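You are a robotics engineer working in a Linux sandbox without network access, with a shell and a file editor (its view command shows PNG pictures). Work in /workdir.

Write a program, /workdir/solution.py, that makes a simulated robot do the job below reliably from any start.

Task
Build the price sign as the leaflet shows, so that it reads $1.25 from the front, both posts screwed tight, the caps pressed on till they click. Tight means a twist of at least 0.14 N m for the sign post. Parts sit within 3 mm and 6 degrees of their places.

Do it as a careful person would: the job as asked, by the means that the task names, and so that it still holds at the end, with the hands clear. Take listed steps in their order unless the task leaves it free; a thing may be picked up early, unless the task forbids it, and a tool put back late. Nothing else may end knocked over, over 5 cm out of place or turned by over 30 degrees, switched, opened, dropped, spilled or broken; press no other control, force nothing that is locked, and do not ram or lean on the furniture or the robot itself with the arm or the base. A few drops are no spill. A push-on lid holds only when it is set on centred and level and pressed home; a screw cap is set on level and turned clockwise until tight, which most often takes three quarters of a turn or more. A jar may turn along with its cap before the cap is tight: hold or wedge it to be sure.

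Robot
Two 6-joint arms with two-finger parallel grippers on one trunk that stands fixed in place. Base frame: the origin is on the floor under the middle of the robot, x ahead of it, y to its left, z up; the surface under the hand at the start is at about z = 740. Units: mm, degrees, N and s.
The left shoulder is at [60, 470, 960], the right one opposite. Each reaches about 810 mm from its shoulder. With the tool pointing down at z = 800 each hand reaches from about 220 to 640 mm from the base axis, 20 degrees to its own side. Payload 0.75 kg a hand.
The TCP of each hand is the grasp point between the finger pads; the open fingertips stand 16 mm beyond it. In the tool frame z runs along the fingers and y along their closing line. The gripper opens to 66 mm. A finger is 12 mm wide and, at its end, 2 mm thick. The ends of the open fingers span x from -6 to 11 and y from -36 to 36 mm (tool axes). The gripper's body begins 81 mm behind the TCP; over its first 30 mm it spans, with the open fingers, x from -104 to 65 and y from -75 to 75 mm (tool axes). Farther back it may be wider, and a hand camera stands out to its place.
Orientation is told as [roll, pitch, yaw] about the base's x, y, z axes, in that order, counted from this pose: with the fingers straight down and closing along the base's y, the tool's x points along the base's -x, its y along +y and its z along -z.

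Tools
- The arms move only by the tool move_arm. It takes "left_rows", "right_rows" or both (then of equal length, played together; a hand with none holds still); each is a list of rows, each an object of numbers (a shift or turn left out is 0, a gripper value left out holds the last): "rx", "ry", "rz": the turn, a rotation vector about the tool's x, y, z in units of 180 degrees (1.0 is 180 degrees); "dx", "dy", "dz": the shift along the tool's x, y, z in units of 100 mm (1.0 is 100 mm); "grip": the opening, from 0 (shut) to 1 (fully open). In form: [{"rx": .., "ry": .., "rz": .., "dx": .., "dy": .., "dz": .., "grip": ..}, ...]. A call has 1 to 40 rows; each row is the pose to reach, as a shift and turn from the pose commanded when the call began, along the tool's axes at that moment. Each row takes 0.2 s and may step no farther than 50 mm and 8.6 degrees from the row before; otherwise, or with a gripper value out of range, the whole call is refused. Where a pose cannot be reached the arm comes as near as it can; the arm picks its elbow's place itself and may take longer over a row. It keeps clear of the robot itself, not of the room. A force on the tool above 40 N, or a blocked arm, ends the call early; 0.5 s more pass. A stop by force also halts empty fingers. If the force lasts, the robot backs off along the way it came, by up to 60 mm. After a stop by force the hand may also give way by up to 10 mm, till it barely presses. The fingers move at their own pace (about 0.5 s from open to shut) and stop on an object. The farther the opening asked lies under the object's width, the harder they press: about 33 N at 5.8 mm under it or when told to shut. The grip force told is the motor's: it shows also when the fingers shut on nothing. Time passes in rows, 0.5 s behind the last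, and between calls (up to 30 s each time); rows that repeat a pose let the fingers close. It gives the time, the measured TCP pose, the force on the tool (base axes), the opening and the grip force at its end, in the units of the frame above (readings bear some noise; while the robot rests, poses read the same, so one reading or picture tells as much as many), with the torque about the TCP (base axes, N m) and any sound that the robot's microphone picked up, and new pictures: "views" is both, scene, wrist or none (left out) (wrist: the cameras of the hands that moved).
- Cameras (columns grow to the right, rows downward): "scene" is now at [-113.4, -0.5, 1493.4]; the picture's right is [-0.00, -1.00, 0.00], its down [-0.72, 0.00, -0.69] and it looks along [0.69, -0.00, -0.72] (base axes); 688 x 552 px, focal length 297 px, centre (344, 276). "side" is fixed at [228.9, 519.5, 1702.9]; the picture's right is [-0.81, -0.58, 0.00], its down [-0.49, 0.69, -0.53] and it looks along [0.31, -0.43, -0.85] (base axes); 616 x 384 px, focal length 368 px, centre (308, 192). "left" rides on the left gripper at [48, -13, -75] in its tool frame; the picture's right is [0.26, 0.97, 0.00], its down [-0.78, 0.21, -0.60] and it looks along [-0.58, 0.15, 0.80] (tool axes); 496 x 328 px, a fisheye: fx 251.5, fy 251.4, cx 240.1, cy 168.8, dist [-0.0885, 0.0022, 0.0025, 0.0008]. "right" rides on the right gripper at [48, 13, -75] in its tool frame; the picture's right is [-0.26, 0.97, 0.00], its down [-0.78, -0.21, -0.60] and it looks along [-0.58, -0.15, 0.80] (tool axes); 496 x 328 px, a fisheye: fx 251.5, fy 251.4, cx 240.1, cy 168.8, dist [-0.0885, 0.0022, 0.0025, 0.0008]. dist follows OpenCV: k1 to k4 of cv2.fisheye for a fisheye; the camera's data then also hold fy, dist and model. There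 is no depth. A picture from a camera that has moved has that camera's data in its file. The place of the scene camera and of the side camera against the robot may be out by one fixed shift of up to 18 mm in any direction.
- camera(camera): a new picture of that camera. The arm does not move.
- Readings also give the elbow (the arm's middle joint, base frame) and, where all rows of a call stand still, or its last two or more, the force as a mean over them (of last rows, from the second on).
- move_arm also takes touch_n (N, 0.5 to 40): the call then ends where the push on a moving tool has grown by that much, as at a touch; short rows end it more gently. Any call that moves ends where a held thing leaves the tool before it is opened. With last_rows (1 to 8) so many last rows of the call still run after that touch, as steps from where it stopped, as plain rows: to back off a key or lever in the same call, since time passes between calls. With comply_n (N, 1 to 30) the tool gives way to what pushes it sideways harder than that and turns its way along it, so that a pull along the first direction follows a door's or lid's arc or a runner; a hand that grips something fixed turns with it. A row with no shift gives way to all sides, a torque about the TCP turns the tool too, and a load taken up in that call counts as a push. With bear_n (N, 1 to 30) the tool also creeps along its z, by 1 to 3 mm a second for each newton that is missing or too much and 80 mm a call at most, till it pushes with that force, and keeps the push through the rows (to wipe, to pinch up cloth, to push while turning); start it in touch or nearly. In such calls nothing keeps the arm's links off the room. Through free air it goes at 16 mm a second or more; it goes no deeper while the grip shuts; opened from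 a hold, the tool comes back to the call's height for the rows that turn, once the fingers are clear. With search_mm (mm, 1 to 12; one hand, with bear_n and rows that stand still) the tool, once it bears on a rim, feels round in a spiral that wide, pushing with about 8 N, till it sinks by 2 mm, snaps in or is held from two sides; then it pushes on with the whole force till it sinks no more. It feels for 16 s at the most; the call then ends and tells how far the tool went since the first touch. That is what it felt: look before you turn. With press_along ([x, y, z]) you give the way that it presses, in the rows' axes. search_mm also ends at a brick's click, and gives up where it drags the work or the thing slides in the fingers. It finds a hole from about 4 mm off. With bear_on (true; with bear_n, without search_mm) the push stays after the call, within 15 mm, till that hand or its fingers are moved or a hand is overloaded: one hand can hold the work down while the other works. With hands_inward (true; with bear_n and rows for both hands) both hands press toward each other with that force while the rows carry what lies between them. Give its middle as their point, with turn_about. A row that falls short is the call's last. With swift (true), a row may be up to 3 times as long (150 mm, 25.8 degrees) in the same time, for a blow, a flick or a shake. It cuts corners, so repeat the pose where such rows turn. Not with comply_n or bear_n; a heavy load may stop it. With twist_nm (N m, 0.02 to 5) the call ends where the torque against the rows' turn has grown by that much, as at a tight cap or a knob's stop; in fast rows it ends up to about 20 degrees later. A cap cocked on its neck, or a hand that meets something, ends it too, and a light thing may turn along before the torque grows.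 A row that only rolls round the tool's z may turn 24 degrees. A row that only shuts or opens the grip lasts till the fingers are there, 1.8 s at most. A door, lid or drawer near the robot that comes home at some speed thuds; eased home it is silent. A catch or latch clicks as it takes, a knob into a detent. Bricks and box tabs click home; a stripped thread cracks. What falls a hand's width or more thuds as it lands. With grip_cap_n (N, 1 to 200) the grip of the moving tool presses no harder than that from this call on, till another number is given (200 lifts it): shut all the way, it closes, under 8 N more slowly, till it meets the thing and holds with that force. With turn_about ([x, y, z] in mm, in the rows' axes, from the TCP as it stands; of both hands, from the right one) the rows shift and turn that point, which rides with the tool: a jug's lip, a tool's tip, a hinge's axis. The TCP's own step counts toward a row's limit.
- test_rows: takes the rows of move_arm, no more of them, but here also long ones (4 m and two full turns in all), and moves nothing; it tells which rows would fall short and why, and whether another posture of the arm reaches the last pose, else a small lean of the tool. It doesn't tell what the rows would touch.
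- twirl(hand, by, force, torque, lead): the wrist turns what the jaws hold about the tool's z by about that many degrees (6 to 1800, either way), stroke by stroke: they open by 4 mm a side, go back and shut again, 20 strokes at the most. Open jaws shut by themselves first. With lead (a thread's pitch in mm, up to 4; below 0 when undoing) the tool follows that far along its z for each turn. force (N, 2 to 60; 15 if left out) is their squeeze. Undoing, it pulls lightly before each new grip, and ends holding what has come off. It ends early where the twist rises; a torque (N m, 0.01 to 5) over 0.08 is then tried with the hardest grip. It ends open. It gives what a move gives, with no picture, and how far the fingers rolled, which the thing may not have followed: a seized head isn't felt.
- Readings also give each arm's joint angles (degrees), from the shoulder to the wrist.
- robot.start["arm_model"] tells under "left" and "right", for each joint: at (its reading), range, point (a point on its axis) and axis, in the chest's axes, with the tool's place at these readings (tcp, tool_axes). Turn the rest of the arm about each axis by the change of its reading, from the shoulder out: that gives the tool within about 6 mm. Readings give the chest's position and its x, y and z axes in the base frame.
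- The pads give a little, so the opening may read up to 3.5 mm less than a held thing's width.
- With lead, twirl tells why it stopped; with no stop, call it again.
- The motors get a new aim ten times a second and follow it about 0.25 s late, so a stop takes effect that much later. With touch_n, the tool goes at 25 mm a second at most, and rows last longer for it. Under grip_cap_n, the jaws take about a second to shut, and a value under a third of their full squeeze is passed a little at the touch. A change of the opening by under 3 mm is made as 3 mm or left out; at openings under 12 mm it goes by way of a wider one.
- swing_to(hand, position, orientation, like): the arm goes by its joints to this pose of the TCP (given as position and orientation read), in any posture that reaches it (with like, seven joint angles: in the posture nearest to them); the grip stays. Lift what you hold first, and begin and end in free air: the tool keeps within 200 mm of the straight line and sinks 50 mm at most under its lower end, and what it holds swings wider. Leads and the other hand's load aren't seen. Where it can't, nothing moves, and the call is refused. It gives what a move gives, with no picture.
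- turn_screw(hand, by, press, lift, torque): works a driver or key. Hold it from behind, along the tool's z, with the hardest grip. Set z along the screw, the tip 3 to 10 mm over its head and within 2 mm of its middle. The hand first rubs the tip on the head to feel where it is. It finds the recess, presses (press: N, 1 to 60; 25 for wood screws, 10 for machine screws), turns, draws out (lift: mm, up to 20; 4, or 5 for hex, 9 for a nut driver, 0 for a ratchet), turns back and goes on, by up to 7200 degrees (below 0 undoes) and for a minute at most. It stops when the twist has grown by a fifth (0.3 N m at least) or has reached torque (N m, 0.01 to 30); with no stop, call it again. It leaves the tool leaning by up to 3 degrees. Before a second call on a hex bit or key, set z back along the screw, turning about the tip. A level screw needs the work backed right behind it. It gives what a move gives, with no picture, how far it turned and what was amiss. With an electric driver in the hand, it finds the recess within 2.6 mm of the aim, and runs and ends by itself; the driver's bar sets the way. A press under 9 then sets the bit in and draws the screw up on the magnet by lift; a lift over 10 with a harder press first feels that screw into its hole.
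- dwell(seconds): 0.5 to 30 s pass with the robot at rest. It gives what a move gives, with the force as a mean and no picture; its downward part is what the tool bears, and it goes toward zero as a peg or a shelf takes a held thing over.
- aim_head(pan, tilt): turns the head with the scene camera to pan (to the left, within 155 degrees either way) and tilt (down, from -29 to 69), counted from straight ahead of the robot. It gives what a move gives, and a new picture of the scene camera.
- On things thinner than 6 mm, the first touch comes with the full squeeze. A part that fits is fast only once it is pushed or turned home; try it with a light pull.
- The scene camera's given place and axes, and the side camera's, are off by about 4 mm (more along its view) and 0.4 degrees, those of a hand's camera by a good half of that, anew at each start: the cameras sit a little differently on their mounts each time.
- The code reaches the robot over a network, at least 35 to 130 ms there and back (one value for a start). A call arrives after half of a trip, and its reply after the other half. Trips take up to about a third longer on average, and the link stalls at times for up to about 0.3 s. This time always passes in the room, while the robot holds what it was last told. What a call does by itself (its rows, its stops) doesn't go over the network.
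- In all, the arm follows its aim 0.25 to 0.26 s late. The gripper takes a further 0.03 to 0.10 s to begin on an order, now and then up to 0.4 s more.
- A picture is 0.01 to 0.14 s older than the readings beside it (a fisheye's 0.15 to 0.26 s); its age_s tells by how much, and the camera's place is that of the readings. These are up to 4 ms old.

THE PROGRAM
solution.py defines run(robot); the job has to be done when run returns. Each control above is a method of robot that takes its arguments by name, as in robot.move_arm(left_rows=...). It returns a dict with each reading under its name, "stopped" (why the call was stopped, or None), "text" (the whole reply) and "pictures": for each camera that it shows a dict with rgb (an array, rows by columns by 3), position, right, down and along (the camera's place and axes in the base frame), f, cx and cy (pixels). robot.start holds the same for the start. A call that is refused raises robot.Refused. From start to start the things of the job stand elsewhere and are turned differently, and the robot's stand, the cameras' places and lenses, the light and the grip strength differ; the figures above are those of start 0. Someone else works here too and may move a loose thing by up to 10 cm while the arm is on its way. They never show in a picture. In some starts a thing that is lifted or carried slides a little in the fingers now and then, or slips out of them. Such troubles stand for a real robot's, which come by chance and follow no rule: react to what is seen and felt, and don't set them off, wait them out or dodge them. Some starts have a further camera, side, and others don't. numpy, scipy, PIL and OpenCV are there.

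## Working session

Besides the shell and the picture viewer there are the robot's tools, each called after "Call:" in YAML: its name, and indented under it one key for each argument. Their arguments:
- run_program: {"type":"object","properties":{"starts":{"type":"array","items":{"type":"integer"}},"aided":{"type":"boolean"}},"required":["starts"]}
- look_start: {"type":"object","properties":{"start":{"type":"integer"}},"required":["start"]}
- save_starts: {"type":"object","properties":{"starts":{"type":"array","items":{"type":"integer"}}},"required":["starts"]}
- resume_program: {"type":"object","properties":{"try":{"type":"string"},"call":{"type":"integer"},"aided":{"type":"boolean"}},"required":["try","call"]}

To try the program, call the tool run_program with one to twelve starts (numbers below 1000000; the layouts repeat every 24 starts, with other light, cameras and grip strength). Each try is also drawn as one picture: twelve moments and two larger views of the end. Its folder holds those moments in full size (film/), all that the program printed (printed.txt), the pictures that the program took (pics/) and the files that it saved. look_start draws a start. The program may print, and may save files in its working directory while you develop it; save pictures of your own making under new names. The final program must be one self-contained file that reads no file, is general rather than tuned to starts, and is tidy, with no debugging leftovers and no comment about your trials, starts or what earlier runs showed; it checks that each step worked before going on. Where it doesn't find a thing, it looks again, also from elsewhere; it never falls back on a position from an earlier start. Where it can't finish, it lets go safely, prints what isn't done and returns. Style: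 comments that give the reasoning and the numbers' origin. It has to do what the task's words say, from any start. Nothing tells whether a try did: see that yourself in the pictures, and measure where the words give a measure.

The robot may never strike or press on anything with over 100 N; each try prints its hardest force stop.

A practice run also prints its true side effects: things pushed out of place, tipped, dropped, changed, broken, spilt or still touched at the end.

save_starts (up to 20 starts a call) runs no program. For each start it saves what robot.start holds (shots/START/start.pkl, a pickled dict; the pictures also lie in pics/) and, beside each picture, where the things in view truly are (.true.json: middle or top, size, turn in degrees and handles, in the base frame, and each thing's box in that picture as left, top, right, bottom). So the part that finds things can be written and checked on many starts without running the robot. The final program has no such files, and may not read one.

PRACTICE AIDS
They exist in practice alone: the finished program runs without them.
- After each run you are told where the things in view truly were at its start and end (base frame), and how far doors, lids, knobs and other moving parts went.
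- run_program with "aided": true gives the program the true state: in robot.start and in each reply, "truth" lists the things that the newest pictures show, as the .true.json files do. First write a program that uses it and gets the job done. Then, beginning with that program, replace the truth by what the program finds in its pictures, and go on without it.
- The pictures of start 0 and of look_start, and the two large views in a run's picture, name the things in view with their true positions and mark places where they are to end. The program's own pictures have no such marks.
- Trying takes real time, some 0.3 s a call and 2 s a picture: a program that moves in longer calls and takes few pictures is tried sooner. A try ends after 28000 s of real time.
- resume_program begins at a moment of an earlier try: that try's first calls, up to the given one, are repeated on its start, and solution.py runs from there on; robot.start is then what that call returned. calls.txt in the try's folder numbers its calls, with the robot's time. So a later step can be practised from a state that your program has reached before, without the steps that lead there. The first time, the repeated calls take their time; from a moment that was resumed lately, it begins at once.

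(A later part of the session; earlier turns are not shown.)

```bash
cd /workdir && ls && wc -l src/*.py
```

```text
bak
bundle.pkl
bundle.py
bundle2.py
capfit.pkl
caplooks.pkl
dev.py
ed.py
ex1.py
ex2.py
ex3.py
ex4.py
ex5.py
ex6.py
ex7.py
ex8.py
ex9.py
exlib.py
faces.pkl
jb.py
lay.py
lg.py
looks13.pkl
mk.py
mock.py
mockall.sh
mounts.pkl
mv.py
mv13.pkl
mv16.pkl
pics
pulls.pkl
refine.py
rp.py
runs
seq
seq.py
shots
solution.py
src
st.py
start0
t1.py
t10.py
t11.py
t12.py
t13.py
t14.py
t15.py
t16.py
t17.py
t18.py
t19.py
t2.py
t20.py
t21.py
t22.py
t23.py
t24.py
t25.py
t26.py
t27.py
t28.py
t29.py
t3.py
t30.py
t31.py
t32.py
t33.py
t34.py
t35.py
t36.py
t37.py
t38.py
t39.py
t4.py
t40.py
t41.py
t42.py
t43.py
t44.py
t45.py
t46.py
t47.py
t48.py
t49.py
t5.py
t50.py
t51.py
t52.py
t53.py
t54.py
t55.py
t56.py
t6.py
t60.py
t61.py
t62.py
t63.py
t64.py
t65.py
t66.py
t67.py
t7.py
t70.py
t71.py
t72.py
t73.py
t74.py
t75.py
t76.py
t77.py
t8.py
t9.py
tile.py
tj.py
v
views.pkl
zoom.py
   164 src/a_geom.py
   173 src/b_shapes.py
   191 src/c_view.py
    58 src/d_hand.py
    97 src/e_parts.py
    77 src/explib.py
   147 src/f_belief.py
   234 src/g_arm.py
   201 src/h_room.py
   351 src/i_finding.py
   305 src/j_handling.py
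   208 src/k_site.py
   199 src/l_fitting.py
   236 src/m_build.py
    89 src/n_job.py
   144 src/rec.py
  2874 total
```

```bash
cd /workdir && cat src/a_geom.py src/b_shapes.py src/c_view.py
```

```text
import collections
import functools
import itertools

import cv2
import numpy as np
from scipy.spatial import ConvexHull, cKDTree
from scipy.spatial.transform import Rotation

# ---------------------------------------------------------------------------
# Poses and the arms' kinematics. Lengths are mm, angles degrees, poses 4 x 4.
# ---------------------------------------------------------------------------

HANDS = ("left", "right")
OTHER = {"left": "right", "right": "left"}
TABLE = 740.0
DOWN = np.diag([-1.0, 1.0, -1.0])  # the tool's axes at orientation [0, 0, 0]
UP = np.array([0.0, 0.0, 1.0])

# Link lengths: robot.start["arm_model"] turned back to zero readings.
SHOULDER = {"left": np.array([60.0, 470.0, 960.0]), "right": np.array([60.0, -470.0, 960.0])}
ROLL_SIGN = {"left": -1.0, "right": 1.0}
UPPER_ARM = np.array([59.6, 0.0, 300.0])
FOREARM = 300.0
WRIST_TO_TCP = 199.8


def rot_x(a):
    c, s = np.cos(np.radians(a)), np.sin(np.radians(a))
    return np.array([[1, 0, 0], [0, c, -s], [0, s, c]])


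def rot_y(a):
    c, s = np.cos(np.radians(a)), np.sin(np.radians(a))
    return np.array([[c, 0, s], [0, 1, 0], [-s, 0, c]])


def rot_z(a):
    c, s = np.cos(np.radians(a)), np.sin(np.radians(a))
    return np.array([[c, -s, 0], [s, c, 0], [0, 0, 1]])


def turn(vector):
    return cv2.Rodrigues(np.radians(np.asarray(vector, float)))[0]


def turn_of(R):
    skew = np.array([R[2, 1] - R[1, 2], R[0, 2] - R[2, 0], R[1, 0] - R[0, 1]]) / 2
    sine, cosine = np.linalg.norm(skew), (np.trace(R) - 1) / 2
    if cosine < -0.9:
        return Rotation.from_matrix(R).as_rotvec(degrees=True)
    return np.degrees(skew * (np.arctan2(sine, cosine) / sine if sine > 1e-9 else 1.0))


def pose(p=(0, 0, 0), R=None):
    T = np.eye(4)
    T[:3, 3] = p
    if R is not None:
        T[:3, :3] = R
    return T


def nudge(x):
    """The pose of a shift x[:3] and a turn x[3:]."""
    return pose(x[:3], turn(x[3:]))


def gap(A, B):
    """Shift and turn from A to B, in A's axes."""
    D = inverse(A) @ B
    return np.r_[D[:3, 3], turn_of(D[:3, :3])]


def inverse(T):
    return pose(-T[:3, :3].T @ T[:3, 3], T[:3, :3].T)


def carry(T, points):
    return np.asarray(points, float) @ T[:3, :3].T + T[:3, 3]


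def shifted(T, by):
    return pose(T[:3, 3] + by, T[:3, :3])


def between(A, B, share):
    return A @ nudge(gap(A, B) * share)


def standing(x, y, yaw=0.0, z=TABLE):
    return pose((x, y, z), rot_z(yaw))


def yaw_of(T):
    return np.degrees(np.arctan2(T[1, 0], T[0, 0]))


def lean_of(T):
    return np.degrees(np.arccos(np.clip(T[2, 2], -1, 1)))


def wrap(angle, period=360.0):
    return (angle + period / 2) % period - period / 2


def unit(v):
    v = np.asarray(v, float)
    return v / np.maximum(np.linalg.norm(v, axis=-1, keepdims=True), 1e-12)


def length(v):
    return np.linalg.norm(v, axis=-1)


def tool_axes(yaw=0.0, pitch=0.0):
    """Fingers down and turned by yaw, then tipped about their closing line to point along yaw."""
    return rot_z(yaw) @ rot_y(-pitch) @ DOWN


def links(hand, q):
    """The poses of the upper arm, the forearm and the tool at the six joint angles q."""
    s = ROLL_SIGN[hand]
    upper = pose(SHOULDER[hand], rot_z(s * q[0]) @ rot_y(q[1]))
    fore = upper @ pose(UPPER_ARM, rot_y(q[2]) @ rot_z(s * q[3]))
    return upper, fore, fore @ pose(UP * FOREARM, rot_y(q[4]) @ rot_z(s * q[5])) @ pose(UP * WRIST_TO_TCP)


def forward(hand, q):
    return links(hand, q)[2]


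def jacobian(hand, q):
    """The tool's shift and turn, in its own axes, for a degree of each joint."""
    s, (upper, fore, tool) = ROLL_SIGN[hand], links(hand, q)
    wrist = carry(fore, UP * FOREARM)
    axes = np.array([s * UP, upper[:3, 1], upper[:3, 1], s * fore[:3, 2], fore[:3, 1], s * tool[:3, 2]])
    levers = tool[:3, 3] - np.array([upper[:3, 3], upper[:3, 3], fore[:3, 3], wrist, wrist, wrist])
    return np.c_[np.radians(np.cross(axes, levers)) @ tool[:3, :3], axes @ tool[:3, :3]].T


def joints(hand, T):
    """Joint angles for a tool pose (elbow up, wrist bent down), or None beyond reach."""
    s = ROLL_SIGN[hand]
    w = T[:3, 3] - T[:3, 2] * WRIST_TO_TCP - SHOULDER[hand]
    upper, crank = length(UPPER_ARM), np.arctan2(UPPER_ARM[0], UPPER_ARM[2])
    cosine = (w @ w - upper ** 2 - FOREARM ** 2) / (2 * upper * FOREARM)
    if abs(cosine) >= 1:
        return None
    bend = np.arccos(cosine)
    swing = np.degrees(np.arctan2(w[1], w[0]))
    shoulder = np.degrees(np.arctan2(np.hypot(w[0], w[1]), w[2]) - crank
                          - np.arctan2(FOREARM * np.sin(bend), upper + FOREARM * cosine))
    elbow = np.degrees(bend + crank)
    M = (rot_z(swing) @ rot_y(shoulder + elbow)).T @ T[:3, :3]
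    return np.array([s * swing, shoulder, elbow, s * np.degrees(np.arctan2(M[1, 2], M[0, 2])),
                     np.degrees(np.arccos(np.clip(M[2, 2], -1, 1))),
                     s * np.degrees(np.arctan2(M[2, 1], -M[2, 0]))])


def read_pose(reply, hand):
    R = Rotation.from_euler("xyz", reply[hand + "_orientation"], degrees=True).as_matrix() @ DOWN
    return pose(reply[hand + "_position"], R)


# ---------------------------------------------------------------------------
# Shapes: the edges that a thing shows and the solids with which it hides others.
# ---------------------------------------------------------------------------

BLUE, YELLOW, RED, DARK, WHITE, CHROME, SLATE = range(7)
EDGE_STEP = 2.0


class Shape:
    """Edge samples (point, tangent, the normals of the two faces, stuff, is a hole's rim),
    upright round bodies, whose outline depends on the viewpoint, and the solids that hide and collide."""

    def __init__(self):
        self.edges = np.zeros((0, 14))
        self.rounds = np.zeros((0, 7))  # x, y, radius, z, the normal's radial and z part, stuff
        self.hulls = []
        self.drums = []
        self.skin = np.zeros((0, 3))  # points on the solids

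    def _add(self, points, tangents, first, second, stuff, hole=False):
        n = len(points)
        parts = [np.broadcast_to(v, (n, 3)) for v in (points, tangents, first, second)]
        self.edges = np.vstack([self.edges, np.hstack(parts + [np.tile([stuff, hole], (n, 1))])])

    def line(self, a, b, first, second, stuff, hole=False):
        a, b = np.array(a, float), np.array(b, float)
        n = max(1, int(length(b - a) / EDGE_STEP) - 1)
        shares = (np.arange(n) + 1) / (n + 1)
        self._add(a + shares[:, None] * (b - a), unit(b - a), unit(first), unit(second), stuff, hole)

    def rim(self, x, y, z, radius, facing, stuff, hole=False, step=EDGE_STEP):
        a = np.linspace(0, 2 * np.pi, max(16, int(2 * np.pi * radius / step)), endpoint=False)
        out = np.c_[np.cos(a), np.sin(a), 0 * a]
        self._add(out * radius + (x, y, z), np.cross(UP, out), UP * facing, -out if hole else out, stuff, hole)

    def box(self, low, high, stuff):
        corners, axes = np.array([low, high], float), np.eye(3)
        for i, j, k in ((0, 1, 2), (1, 2, 0), (2, 0, 1)):
            for u, v in itertools.product((0, 1), repeat=2):
                ends = corners.copy()
                ends[:, j], ends[:, k] = corners[u, j], corners[v, k]
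                self.line(*ends, axes[j] * (2 * u - 1), axes[k] * (2 * v - 1), stuff)
        return self.block(*corners.T)

    def block(self, xs, ys, zs, step=6.0):
        return self.solid(list(itertools.product(xs, ys, zs)), step)

    def solid(self, corners, step=6.0):
        hull = ConvexHull(corners)
        self.hulls.append(np.unique(hull.equations.round(6), axis=0))
        pairs = {tuple(sorted(pair)) for face in hull.simplices for pair in itertools.combinations(face, 2)}
        for a, b in hull.points[np.array(sorted(pairs))]:
            self._cover(np.linspace(a, b, int(length(b - a) / step) + 2))
        return self

    def pillar(self, x, y, radius, low, high):
        self.drums.append((x, y, radius, low, high))
        self._cover([(x + radius * np.cos(a), y + radius * np.sin(a), z) for a in np.arange(12) * np.pi / 6
                     for z in np.linspace(low, high, int((high - low) / 8) + 2)])
        return self

    def _cover(self, points):
        self.skin = np.unique(np.vstack([self.skin, points]).round(3), axis=0)
        self.low, self.high = self.skin.min(0), self.skin.max(0)

    def slot(self, x, y, z, long, wide, stuff):
        """Only its long sides: the chamfered ends seem to move with the light."""
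        for s in (-1, 1):
            self.line((x - long / 2, y + s * wide / 2, z), (x + long / 2, y + s * wide / 2, z),
                      UP, (0, -s, 0), stuff, True)

    def lathe(self, x, y, profile, stuff):
        """A smooth round surface through the (radius, z) points of profile, listed upward."""
        profile = np.array(profile, float)
        along = unit(np.gradient(profile, axis=0))
        n = len(profile)
        self.rounds = np.vstack([self.rounds, np.c_[np.tile([x, y], (n, 1)), profile, along[:, 1], -along[:, 0],
                                                    np.full(n, stuff)]])

    def drum(self, x, y, radius, low, high, stuff):
        heights = np.linspace(low, high, max(4, int((high - low) / EDGE_STEP) + 1))[1:-1]
        self.lathe(x, y, [(radius, z) for z in heights], stuff)
        self.rim(x, y, low, radius, -1, stuff)
        self.rim(x, y, high, radius, 1, stuff)
        return self.pillar(x, y, radius, low, high)

    def plate(self, outline, thick, stuff):
        """A card standing in the x-z plane; outline runs anticlockwise seen from the front (-y)."""
        points = np.array([(x, 0, z) for x, z in outline], float)
        half = np.array([0, thick / 2, 0])
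        for a, b in zip(points, np.roll(points, -1, axis=0)):
            out = np.array([b[2] - a[2], 0, a[0] - b[0]])
            for s in (-1, 1):
                self.line(a + s * half, b + s * half, (0, s, 0), out, stuff)
        return self

    def join(self, other, at):
        """Takes on another shape that has only straight edges, shifted to at."""
        self.edges = np.vstack([self.edges, other.edges + np.r_[at, np.zeros(11)]])
        self.hulls += [np.c_[faces[:, :3], faces[:, 3] - faces[:, :3] @ at] for faces in other.hulls]
        self._cover(other.skin + at)
        return self

    def seen_from(self, eye):
        """Edges facing the eye: points, tangents, outward directions, stuff, kind (0 outline, 1 crease, 2 hole)."""
        P, T, A, B = (self.edges[:, i:i + 3] for i in (0, 3, 6, 9))
        sight = unit(eye - P)
        a, b = np.sum(A * sight, 1), np.sum(B * sight, 1)
        hole = self.edges[:, 13] > 0
        keep = np.where(hole, a > 0.15, np.maximum(a, b) > 0.02)
        kind = np.where(hole, 2, np.minimum(a, b) > 0.02)
        # Across a crease or a hole's rim "outward" points from the first face to the second.
        out = np.where((kind == 0)[:, None], A + B, B - A * (kind == 1)[:, None])
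        found = [np.c_[P, T, out, self.edges[:, 12], kind][keep]]
        x, y, radius, z, radial, rising, stuff = self.rounds.T
        far, bearing = np.hypot(eye[0] - x, eye[1] - y), np.arctan2(eye[1] - y, eye[0] - x)
        cosine = (radial * radius + rising * (z - eye[2])) / np.maximum(radial * far, 1e-6)
        for s in (-1, 1):
            angle = bearing + s * np.arccos(np.clip(cosine, -1, 1))
            P = np.c_[x + radius * np.cos(angle), y + radius * np.sin(angle), z]
            N = np.c_[radial * np.cos(angle), radial * np.sin(angle), rising]
            found.append(np.c_[P, unit(np.cross(N, eye - P)), N, stuff, 0 * z][np.abs(cosine) < 1])
        return np.vstack(found)

    def hides(self, eye, points, grow):
        """Which of the points lie behind or in a solid that is grown by so many mm."""
        ray = points - eye
        ray = np.where(np.abs(ray) < 1e-9, 1e-9, ray)
        hidden = np.zeros(len(points), bool)
        for faces in self.hulls:
            rate = ray @ faces[:, :3].T
            t = (grow - faces[:, :3] @ eye - faces[:, 3]) / np.where(rate == 0, 1e-12, rate)
            enter, leave = np.where(rate < 0, t, -np.inf).max(1), np.where(rate < 0, np.inf, t).min(1)
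            hidden |= (enter < np.minimum(leave, 1)) & (leave > 0)
        for x, y, radius, low, high in self.drums:
            offset = eye[:2] - (x, y)
            a, b = np.sum(ray[:, :2] ** 2, 1), ray[:, :2] @ offset
            square = b * b - a * (offset @ offset - (radius + grow) ** 2)
            root = np.sqrt(np.maximum(square, 0))
            t = np.stack([(low - grow - eye[2]) / ray[:, 2], (high + grow - eye[2]) / ray[:, 2]])
            enter, leave = np.maximum(t.min(0), (-b - root) / a), np.minimum(t.max(0), (-b + root) / a)
            hidden |= (square > 0) & (enter < np.minimum(leave, 1)) & (leave > 0)
        return hidden

    def distance(self, points, far):
        """A lower bound of the points' least distance from the solids, at most far."""
        points = points[np.all((points > self.low - far) & (points < self.high + far), 1)]
        if not len(points):
            return far
        found = [(points @ faces[:, :3].T + faces[:, 3]).max(1).min() for faces in self.hulls]
        for x, y, radius, low, high in self.drums:
            found.append(np.maximum(length(points[:, :2] - (x, y)) - radius,
                                    np.abs(points[:, 2] - (low + high) / 2) - (high - low) / 2).min())
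        return min(far, *found)


def clearance(ours, theirs, far):
    """The least distance, at most far, between two lists of (shape, pose)."""
    if not ours or not theirs:
        return far
    centres = np.array([carry(T, (shape.low + shape.high) / 2) for shape, T in theirs])
    radii = np.array([length(shape.high - shape.low) / 2 for shape, _ in theirs])
    for shape, T in ours:
        back = inverse(T)
        outside = np.maximum(np.maximum(shape.low - carry(back, centres), carry(back, centres) - shape.high), 0)
        for i in np.flatnonzero(length(outside) - radii < far):
            other, there = theirs[i][0], back @ theirs[i][1]
            far = min(shape.distance(carry(there, other.skin), far), other.distance(carry(inverse(there), shape.skin), far))
            if far <= 0:
                return far
    return far


# ---------------------------------------------------------------------------
# Pictures, and fitting shapes to the edges in them.
# ---------------------------------------------------------------------------

GAMMA = 2.2


def ramp(value, low, high):
    return np.clip((value - low) / (high - low), 0.0, 1.0)


def traits(rgb):
    """For each stuff a number that is high on it; ratios, so that the light's strength drops out."""
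    r, g, b = rgb[..., 0], rgb[..., 1], rgb[..., 2]
    blue = (b - r) / (b + r + 20)
    dark = -np.log((r + g + b) / 3 + 12)
    red = (r - np.maximum(g, b) - 0.7 * np.maximum(g - b, 0)) / (r + g + 20)  # near 0 on the table's wood
    return np.stack([blue, (np.minimum(r, g) - b) / (g + b + 20), red, dark, np.log(np.minimum(r, b) + 12),
                     0 * r, blue + 0.3 * dark], -1)


class View:
    """One picture with its lens."""

    def __init__(self, picture):
        self.rgb = np.asarray(picture["rgb"], np.float32)
        self.height, self.width = self.rgb.shape[:2]
        # The lens blurs light, not pixel values, so edges lie true only with the gamma taken out.
        self.light = cv2.GaussianBlur(self.rgb ** GAMMA, (0, 0), 0.6)
        self.f = np.array([picture["f"], picture.get("fy", picture["f"])])
        self.dist = picture.get("dist")
        self.centre = np.array([picture["cx"], picture["cy"]]) - (0.5 if self.dist is None else 0.0)
        u, _, v = np.linalg.svd(np.array([picture["right"], picture["down"], picture["along"]], float).T)
        self.given = pose(picture["position"], u @ v)
        self.likeness = None
        self.usable = np.zeros((self.height, self.width), bool)
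        self.usable[3:-3, 3:-3] = True
        if self.dist is not None:
            rows, columns = np.mgrid[:self.height, :self.width]
            self.usable &= np.hypot(columns - self.centre[0], rows - self.centre[1]) < 245  # the image circle

    def _bent(self, angle):
        return angle * np.polyval(np.r_[self.dist[::-1], 1.0], angle * angle)

    def project(self, P):
        if self.dist is None:
            return P[..., :2] / np.maximum(P[..., 2:], 1e-3) * self.f + self.centre
        radius = np.maximum(length(P[..., :2]), 1e-9)
        angle = np.minimum(np.arctan2(radius, P[..., 2]), 1.5)
        return P[..., :2] * (self._bent(angle) / radius)[..., None] * self.f + self.centre

    def rays(self, pixels):
        d = (np.asarray(pixels, float) - self.centre) / self.f
        if self.dist is None:
            return unit(np.concatenate([d, np.ones_like(d[..., :1])], -1))
        angles = np.linspace(0, 1.5, 600)
        angle = np.interp(length(d), self._bent(angles), angles)[..., None]
        return np.concatenate([unit(d) * np.sin(angle), np.cos(angle)], -1)

    def sees(self, pixels):
        u, v = np.round(pixels).astype(int).T
        inside = (u >= 0) & (u < self.width) & (v >= 0) & (v < self.height)
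        return inside & self.usable[np.clip(v, 0, self.height - 1), np.clip(u, 0, self.width - 1)]

    def sample(self, image, pixels):
        pixels = pixels.astype(np.float32)
        return cv2.remap(image, pixels[..., 0], pixels[..., 1], cv2.INTER_LINEAR, borderMode=cv2.BORDER_REPLICATE)


class Outline:
    """The edge samples of one shape as a view should show them, and the edges found across each."""

    def __init__(self, view, shape, place, hiders=(), spacing=3.0):
        """place and the hiders' places are poses in the camera's frame."""
        self.view = view
        found = shape.seen_from(inverse(place)[:3, 3])
        P = carry(place, found[:, :3])
        pixels = view.project(P)
        keep = (P[:, 2] > 5) & view.sees(pixels)
        for other, where in ((shape, place), *hiders):
            back = inverse(where)
            keep[keep] = ~other.hides(back[:3, 3], carry(back, P[keep]), -0.25 if other is shape else 0.4)
        along = view.project(P + found[:, 3:6] @ place[:3, :3].T * 0.1) - pixels
        keep &= length(along) * 10 * length(P) / view.f[0] > 0.2  # an edge seen end-on has no direction
        # One sample to a cell, as close neighbours tell the same.
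        index = np.flatnonzero(keep)
        index = index[np.argsort(found[index, 10], kind="stable")]
        cells = np.floor(pixels[index] / spacing).astype(int)
        index = index[np.unique(cells[:, 0] * 4096 + cells[:, 1], return_index=True)[1]]
        found, P, self.pixels, along = found[index], P[index], pixels[index], unit(along[index])
        normal = np.c_[along[:, 1], -along[:, 0]]
        outward = view.project(P + found[:, 6:9] @ place[:3, :3].T * 0.1) - self.pixels
        self.normal = normal * np.where(np.sum(normal * outward, 1) < 0, -1, 1)[:, None]
        self.points, self.stuff, self.kind = found[:, :3], found[:, 9].astype(int), found[:, 10].astype(int)
        # Pixels along the normal for each mm and degree that the shape moves in its own axes.
        slope = np.stack([np.sum((view.project(P + axis * 0.1) - self.pixels) * self.normal, 1) * 10
                          for axis in place[:3, :3].T], 1)
        self.slope = np.c_[slope, np.radians(np.cross(self.points, slope))]

    def search(self, reach):
        """For each sample the four likeliest edges within reach pixels: offsets and weights."""
        n, view = len(self.pixels), self.view
        self.offsets, self.weights = np.zeros((n, 4)), np.zeros((n, 4))
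        if not n:
            return self
        steps = np.arange(-reach - 3.5, reach + 3.6, 0.5)
        line = self.pixels[:, None] + steps[None, :, None] * self.normal[:, None]
        side = (self.normal[:, ::-1] * (1, -1))[:, None]
        light = sum(view.sample(view.light, line + k * side) for k in (-1.2, 0, 1.2)) / 3

        def at(values, by):
            """The values so many pixels outward of each place that is tried for the edge."""
            return values[:, 6 + round(2 * by):len(steps) - 6 + round(2 * by)]

        before, middle, after = (length(at(light, by + 0.5) - at(light, by - 0.5)) for by in (-0.5, 0, 0.5))
        colour = light ** (1 / GAMMA)
        contrast = length(at(colour, 0.5) - at(colour, -0.5)) / np.sqrt(3)
        curve = np.minimum(before - 2 * middle + after, -1e-6)
        offsets = steps[6:-6] + np.clip((before - after) / (4 * curve), -0.25, 0.25)
        weights = ramp(contrast / np.sqrt((at(colour, -1.5) + at(colour, 1.5)).mean(2) / 2 + 25), 0.12, 0.7)
        weights *= (middle >= before) & (middle > after) & view.sees(at(line, 0).reshape(-1, 2)).reshape(n, -1)
        # A bright background washes the colour out of a rim, so the stuff may show only farther in.
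        trait = traits(colour)
        weights *= np.maximum(self._agreement(at(trait, -1.5), at(trait, 1.5)),
                              self._agreement(at(trait, -3), at(trait, 1.5)) * 0.6 * (self.kind == 0)[:, None])
        best = np.argsort(-weights, axis=1)[:, :4]
        self.offsets, self.weights = np.take_along_axis(offsets, best, 1), np.take_along_axis(weights, best, 1)
        return self

    def found(self):
        """The share of the samples that lie on an edge. Creases, which the light may hide, count less;
        a long thing that fits but for its ends lies elsewhere."""
        counts = np.where(self.kind == 0, 1.0, 0.2)
        hit = ramp((self.weights * (np.abs(self.offsets) < 1.0)).max(1), 0.05, 0.25)
        share, ends = hit @ counts / max(counts.sum(), 1.0), counts * (unit(self.slope[:, :3])[:, 0] ** 2 > 0.4)
        return float(min(share, hit @ ends / ends.sum() + 0.25) if ends.sum() > 8 else share)

    def _agreement(self, inside, outside):
        """How well the traits on both sides of an edge suit the sample's stuff and kind."""
        stuff, kind = self.stuff[:, None], self.kind[:, None]
        own_in, own_out = (np.take_along_axis(t, stuff[..., None], 2)[..., 0] for t in (inside, outside))
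        # Per stuff: the trait's value from which it is that stuff, and its drop at a clear outline.
        start = np.array([0.0, 0.25, 0.06, -5.0, 4.0, -9.0, -1.75])[stuff]
        width = np.array([0.12, 0.15, 0.08, 0.35, 0.4, 1.0, 0.12])[stuff]
        drop = np.array([0.12, 0.15, 0.1, 0.25, 0.2, 1.0, 0.1])[stuff]
        is_in, is_out = ramp(own_in, start, start + width), ramp(own_out, start, start + width)
        outline = np.where(stuff == CHROME, 0.7, is_in * (0.15 + 0.85 * ramp(own_in - own_out, 0.2 * drop, drop)))
        crease = 0.5 * is_in * is_out
        hole = is_in * ramp(outside[..., DARK] - inside[..., DARK], 0.05, 0.25)
        return np.choose(kind, [outline, crease, hole])


CLUTTER = 0.08  # the weight of "no edge of mine is here"
EDGE_NOISE = 0.9  # pixels; about twice an edge's scatter, as neighbouring samples err alike


def edge_likelihood(offsets, weights, moved, sigma):
    return weights * np.exp(-0.5 * ((offsets - moved[..., None]) / sigma) ** 2)


def settle(slope, offsets, weights, mean, spread, start, sigmas, noise):
    """Expectation-maximisation: the step x, drawn from (mean, spread), that puts the samples on edges.
    Gives x, its covariance and a score."""
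    x, prior = start, np.linalg.inv(spread)
    for sigma in sigmas:
        like = edge_likelihood(offsets, weights, slope @ x, sigma)
        share = like / (CLUTTER + like.sum(1, keepdims=True)) / max(noise, sigma) ** 2
        firmness = prior + (slope * share.sum(1)[:, None]).T @ slope
        x = np.linalg.solve(firmness, prior @ mean + slope.T @ (share * offsets).sum(1))
    like = edge_likelihood(offsets, weights, slope @ x, sigmas[-1])
    # Neighbouring samples are not independent, so the evidence is counted at a third.
    score = np.log1p(like.sum(1) / CLUTTER).sum() / 3 - 0.5 * (x - mean) @ prior @ (x - mean)
    return x, np.linalg.inv(firmness), score


def best_start(slope, offsets, weights, mean, spread, noise, tries=2500):
    """The best of many random steps from the prior, each of the most promising ones settled first."""
    rng = np.random.default_rng(0)
    steps = rng.standard_normal((tries, len(spread))) * rng.uniform(0.3, 1.3, (tries, 1))
    root = np.linalg.cholesky(spread)
    steps[0] = np.linalg.solve(root, -mean)
    penalty = 0.5 * np.sum(steps ** 2, 1)
    steps = mean + steps @ root.T
    few = rng.permutation(len(slope))[:160]
    like = edge_likelihood(offsets[few], weights[few], steps @ slope[few].T, 2.5).sum(2)
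    scores = np.log1p(like / CLUTTER).sum(1) / 3 - penalty
    results = [settle(slope, offsets, weights, mean, spread, steps[i], (3, 2.5, 2, 1.5, 1.2, 1, 0.8, 0.8), noise)
               for i in {0, *np.argsort(-scores)[:12]}]
    return max(results, key=lambda result: result[2])[0]
```

```bash
cd /workdir && cat src/d_hand.py src/e_parts.py src/f_belief.py
```

```text
# ---------------------------------------------------------------------------
# The gripper. A finger's points are (x, distance from its pad, z) in the tool's frame,
# triangulated from the hand cameras' pictures at several openings.
# ---------------------------------------------------------------------------

MOUNT = {"left": pose((48.0, -13.0, -75.0), rot_z(75.15) @ rot_x(-36.64)),
         "right": pose((48.0, 13.0, -75.0), rot_z(104.85) @ rot_x(-36.64))}
FULL_OPENING = 66.0
# Straight stretches of a finger's outline: from, to, outward direction.
FINGER_LINES = (((9.22, 3.52, 13.99), (17.89, 21.85, -28.78), (0.5, 0.7, 0.5)),
                ((9.57, 0.11, 16.99), (-0.41, 0.0, 16.71), (0.0, -1.0, 0.5)),
                ((-0.95, 0.0, 17.12), (-13.9, 3.59, -18.5), (-0.5, -1.0, 0.0)),
                ((-15.59, 4.06, -23.38), (-24.9, 6.68, -49.33), (-0.5, -1.0, 0.0)))
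FINGER_BLADE = ((9.6, 0, 17), (-0.6, 0, 17), (9, 2.3, 17), (-0.6, 2.3, 17), (20, 26, -38), (-20, 26, -38),
                (21, 4, -40), (-33, 8, -72), (21, 6, -72), (21, 27, -72), (-33, 27, -72))
FINGER_KNUCKLE = [(20 + 9.5 * np.cos(a), y, -51 + 9.5 * np.sin(a)) for a in np.arange(10) * np.pi / 5 for y in (5, 26)]


def finger_shape(side):
    shape, mirror = Shape(), np.array([1.0, side, 1.0])
    for a, b, out in FINGER_LINES:
        to_eye = unit(MOUNT["left"][:3, 3] * (1, 0, 1) - a)
        shape.line(a * mirror, b * mirror, (0.3 * unit(out) + to_eye) * mirror, (0.3 * unit(out) - to_eye) * mirror,
                   DARK)
    return shape


FINGER_OUTLINE = {side: finger_shape(side) for side in (-1, 1)}
FINGER_SOLID = {side: Shape().solid(np.array(FINGER_BLADE) * (1, side, 1), 8).solid(
    np.array(FINGER_KNUCKLE) * (1, side, 1), 12) for side in (-1, 1)}
# Behind the fingers: their bar, the motor, the bracket that stands out, and the wrist.
PALM_SOLID = (Shape().block((-25, 22), (-75, 75), (-111, -80), 12).block((-40, 20), (-20, 20), (-140, -85), 20)
              .block((-107, -40), (-26, 26), (-133, -92), 14).block((-32, 32), (-32, 32), (-228, -140), 20))
LENS_SOLID = Shape().block((-17, 17), (-17, 17), (-20, 8), 12)
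UPPER_ARM_SOLID = Shape().block((-35, 35), (-45, 45), (-30, 330), 30).block((0, 90), (-50, 50), (265, 335), 30)
FOREARM_SOLID = Shape().block((-28, 28), (-36, 36), (0, FOREARM + 20), 20)


def finger_solids(tool, opening):
    return [(FINGER_SOLID[side], tool @ pose((0, side * opening / 2, 0))) for side in (-1, 1)]


def hand_solids(hand, tool, opening):
    return finger_solids(tool, opening) + [(PALM_SOLID, tool), (LENS_SOLID, tool @ pose(MOUNT[hand][:3, 3]))]


def mask_fingers(view, mount, opening):
    """Takes the camera's own fingers, with a margin of about 3 pixels, out of the usable picture."""
    rows, columns = np.mgrid[0:view.height:2, 0:view.width:2]
    far = view.rays(np.c_[columns.ravel(), rows.ravel()] + 0.5) * 500
    hidden = np.zeros(len(far), bool)
    for shape, place in finger_solids(inverse(mount), opening):
        back = inverse(place)
        hidden |= shape.hides(back[:3, 3], carry(back, far), 0.3)
    hidden = cv2.dilate(hidden.reshape(rows.shape).astype(np.uint8), np.ones((3, 3), np.uint8))
    view.usable &= np.kron(hidden, np.ones((2, 2), np.uint8))[:view.height, :view.width] == 0


# ---------------------------------------------------------------------------
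# The kit, measured from close pictures. A part's origin is the middle of its underside;
# x runs to the right of someone who reads the sign, y to its back, z up.
# ---------------------------------------------------------------------------

BASE_TOP = 15.0
STUD_X, STUD_Y, STUD_TOP = 112.0, 7.5, 30.0
FOOT_SLOT_Y = -32.5
POST_FOOT, POST_SHOULDER, POST_TOP = 40.0, 114.0, 146.0
RAIL_HEIGHT = {"tile rail": 20.0, "grooved rail": 22.0}
TILE_HEIGHT, TILE_THICK = 72.0, 6.0
SLOT_X = (-74.0, -33.0, 0.0, 33.0, 74.0)
PRICE = "$1.25"
ROUND = ("post", "cap")
# What stands in the two holders: the tiles in their rack, of which one slot is narrow, and the cards in their stand.
CONTENTS = {"rack": [("point tile" if x == 78 else "tile", (x, 0, 4)) for x in (-78, -26, 26, 78)]
            + [("tile", (x, 65, 36)) for x in (-52, 0, 52)],
            "stand": [("header card", (0, 22, 4.5)), ("foot card", (0, -22, 4.5))]}


def base_shape():
    """Only the edges of its top: the glossy sides mirror the table and merge with their shadow."""
    corners = np.array([(1, 1, 1), (-1, 1, 1), (-1, -1, 1), (1, -1, 1)]) * (131.7, 47.2, BASE_TOP - 0.4)  # less the rounding
    shape = Shape().solid(np.vstack([corners, corners * (1, 1, 0)]))
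    for a, b in zip(corners, np.roll(corners, -1, 0)):
        out = 0.01 * unit(np.cross(b - a, UP))
        shape.line(a, b, out + UP, out - UP, BLUE)
    shape.slot(0, FOOT_SLOT_Y, BASE_TOP, 42.5, 6.3, BLUE)
    for x in (-STUD_X, STUD_X):
        shape.drum(x, STUD_Y, 3.6, BASE_TOP, STUD_TOP - 1, CHROME)
    return shape


def rail_shape(height, bore, slots):
    shape = Shape().box((-98, -10.95, 0), (98, 10.95, height - 0.3), DARK)
    for side in (-1, 1):
        shape.drum(side * STUD_X, 0, 12, 0, height, DARK).rim(side * STUD_X, 0, height, bore, 1, DARK, True)
        shape.block((side * 90, side * 108), (-8, 8), (0, height + 0.3))
    for x, long, wide in slots:
        shape.slot(x, 0, height, long, wide, DARK)
    return shape


def tile_shape(wide):
    return Shape().box((-wide / 2, -TILE_THICK / 2, 0), (wide / 2, TILE_THICK / 2, TILE_HEIGHT), YELLOW)


def cap_shape():
    dome = [(2.6 + 7.3 * np.cos(a), 14.7 + 7.3 * np.sin(a)) for a in np.radians(np.arange(0, 90, 1.5))]
    shape = Shape()
    shape.lathe(0, 0, [(9.9, z) for z in range(1, 15)] + dome, RED)
    shape.rim(0, 0, 0, 9.85, -1, RED, step=1.0)
    return shape.pillar(0, 0, 9.9, 0, 14.7).pillar(0, 0, 7, 14.7, 20.4).pillar(0, 0, 2.6, 20.4, 22)


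def card_shape(top, tabs, tab_wide, tab_high, stuff):
    """top is the outline from the lower right corner round to the lower left one."""
    outline = list(top)
    shape = Shape().solid([(x, y, z) for x, z in top for y in (-2, 2)])
    for x in tabs:
        left, right = x - tab_wide / 2, x + tab_wide / 2
        outline += [(left, tab_high), (left, 0), (right, 0), (right, tab_high)]
        shape.block((left, right), (-2, 2), (0, tab_high))
    return shape.plate(outline, 4, stuff)


def mirrored(half):
    return list(half) + [(-x, z) for x, z in half[::-1] if x]


SHAPES = {
    "base": base_shape(),
    "post": Shape().drum(0, 0, 13, 0, POST_FOOT, CHROME).drum(0, 0, 6.5, POST_FOOT, POST_SHOULDER, CHROME)
    .drum(0, 0, 3.95, POST_SHOULDER, POST_TOP, CHROME),
    "tile rail": rail_shape(RAIL_HEIGHT["tile rail"], 7.2, [(x, 37 if x else 21, 8.2) for x in SLOT_X]),
    "grooved rail": rail_shape(RAIL_HEIGHT["grooved rail"], 4.65, [(x, 31, 6.0) for x in (-49, 49)]),
    "tile": tile_shape(36),
    "point tile": tile_shape(20),
    "cap": cap_shape(),
    "header card": card_shape(mirrored([(95, 11)] + [(x, 81 - 14 * (x / 95) ** 2) for x in (95, 76, 57, 38, 19, 0)]),
                              (-50, 50), 31.5, 11, RED),
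    "foot card": card_shape(mirrored([(42.2, 11), (45, 13.8), (45, 42.2), (42.2, 45)]), (0,), 41, 11, WHITE),
    "rack": Shape().box((-110, -17.7, 0), (110, 17.7, 17.2), SLATE).box((-110, 47.3, 0), (110, 82.7, 49), SLATE),
    "stand": Shape().box((-85.4, -37, 0), (85.4, 37, 14.7), SLATE),
}


def filled(holder):
    shape = Shape().join(SHAPES[holder], (0, 0, 0))
    for kind, at in CONTENTS[holder]:
        shape.join(SHAPES[kind], at)
    return shape


FILLED = {holder: filled(holder) for holder in CONTENTS}


# ---------------------------------------------------------------------------
# The belief: one Kalman filter over the arms' errors, the cameras' mounts and all parts' places.
# Every picture corrects them together, so a held part is known well against its target even
# though the arm itself is millimetres and degrees from where it reads.
# ---------------------------------------------------------------------------

def transfer(T):
    """The matrix that turns a small shift and turn of a frame into that of a frame at T in it."""
    R, arm = T[:3, :3].T, np.radians(np.cross(np.eye(3), T[:3, 3]).T)
    return np.block([[R, R @ arm], [np.zeros((3, 3)), R]])


def sigmas(shift, angle):
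    return np.r_[np.broadcast_to(shift, 3), np.broadcast_to(angle, 3)]


def spread_about(frame, sigma):
    """The covariance, in a body's axes, of shifts and turns of so many mm and degrees about a frame in it."""
    A = transfer(inverse(frame))
    return A @ np.diag(np.square(sigma)) @ A.T


# A fit of a body to a picture: the share of its outline that lies on edges, how many pixels were searched,
# how far it moved for that, and its covariances against the camera.
Match = collections.namedtuple("Match", "share outline reach moved prior after slack")


class Body:
    """A rigid thing whose place counts from its parent: another body, an arm, or the room (None)."""

    def __init__(self, kind, place, parent=None):
        self.kind, self.place, self.parent = kind, place, parent
        self.shape = SHAPES.get(kind)
        self.slots = self.play = None  # play: the mm and degrees by which it can move once it is fitted
        self.lost = self.checked = False

    @property
    def pose(self):
        return self.place if self.parent is None else self.parent.pose @ self.place

    @property
    def missing(self):
        return self.lost or isinstance(self.parent, Body) and self.parent.missing

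    def slope(self, size):
        """How its pose, in its own axes, changes with the filter's state."""
        J = np.zeros((6, size)) if self.parent is None else transfer(self.place) @ self.parent.slope(size)
        J[:, self.slots] += np.eye(6)
        return J

    def correct(self, step):
        self.place = self.place @ nudge(step)

    def rides_on(self, other):
        return self is other or self.parent is other or isinstance(self.parent, Body) and self.parent.rides_on(other)


class Belief:
    def __init__(self):
        self.frames = []
        self.spread = np.zeros((0, 0))

    def add(self, frame, sigma):
        n = len(self.spread)
        frame.slots = slice(n, n + len(sigma))
        self.spread = np.pad(self.spread, (0, len(sigma)))
        self.spread[frame.slots, frame.slots] = np.diag(np.square(sigma))
        self.frames.append(frame)
        return frame

    def slope(self, body, base=None):
        """How the body's pose against base changes with the state."""
        J = body.slope(len(self.spread))
        if base is not None:
            J = J - transfer(inverse(base.pose) @ body.pose) @ base.slope(len(self.spread))
        return J

    def doubt(self, body, base=None):
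        J = self.slope(body, base)
        return J @ self.spread @ J.T

    def correct(self, step):
        for frame in self.frames:
            frame.correct(step[frame.slots])

    def rewrite(self, slots, rows, sigma):
        """The states in slots become rows @ state, with fresh noise."""
        F = np.eye(len(self.spread))
        F[slots] = rows
        self.spread = F @ self.spread @ F.T
        self.spread[slots, slots] += np.diag(np.square(sigma))

    def loosen(self, body, spread):
        self.spread[body.slots, body.slots] += spread

    def attach(self, body, parent, sigma=np.zeros(6)):
        """Hands the body to another parent where it is."""
        rows = self.slope(body, parent)
        body.place, body.parent = body.pose if parent is None else inverse(parent.pose) @ body.pose, parent
        body.play = None
        self.rewrite(body.slots, rows, sigma)

    def put(self, body, parent, place, sigma):
        """Forgets where the body was: it is at place on parent."""
        body.place, body.parent, body.lost, body.play = place, parent, False, None
        self.rewrite(body.slots, 0.0, sigma)

    def pin(self, body, place, play):
        """The body is fitted to its parent, so it helps to place the cameras and cannot drift off."""
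        self.put(body, body.parent, place, play)
        body.play = play

    def match(self, view, camera, body, hiders, slack=0.0, shape=None):
        """Fits a body's edges to a picture, allowing for the further covariance slack.
        Gives None if too little of it is in view."""
        shape, back = shape or body.shape, inverse(camera.pose)
        place = start = back @ body.pose
        hiders = [(solid, back @ where) for solid, where in hiders]
        outline = Outline(view, shape, place, hiders)
        fewest = 9 if body.kind == "cap" else 14
        if len(outline.pixels) < fewest:
            return None
        # The shapes are good to about 0.1 mm, which no number of pictures improves.
        prior = self.doubt(body, camera) + slack + np.diag(sigmas(0.1, 0.08) ** 2)
        wander = np.sqrt(np.sum(outline.slope @ prior * outline.slope, 1))
        widest = int(np.clip(3 * np.percentile(wander, 90) + 2, 4, 60))
        for reach in [widest] * (1 + (widest > 16)) + [10] * (widest > 10) + [4, 3]:
            moved = gap(start, place)
            outline = Outline(view, shape, place, hiders).search(reach)
            if len(outline.pixels) < fewest - 3:
                return None
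            data = outline.slope, outline.offsets, outline.weights
            first = best_start(*data, -moved, prior, EDGE_NOISE) if reach > 4 else np.zeros(6)
            step, after, _ = settle(*data, -moved, prior, first, (2, 1.4, 1, 0.8, 0.8), EDGE_NOISE)
            place = place @ nudge(step)
        outline, moved = Outline(view, shape, place, hiders).search(3), gap(start, place)
        believable = moved @ np.linalg.solve(prior, moved) < 7 ** 2
        return Match(outline.found() * believable, outline, widest, moved, prior, after, slack)

    def accept(self, match, camera, body):
        self.loosen(body, match.slack)
        gain = self.spread @ self.slope(body, camera).T @ np.linalg.inv(match.prior)
        self.spread -= gain @ (match.prior - match.after) @ gain.T
        self.spread = (self.spread + self.spread.T) / 2
        self.correct(gain @ match.moved)
```

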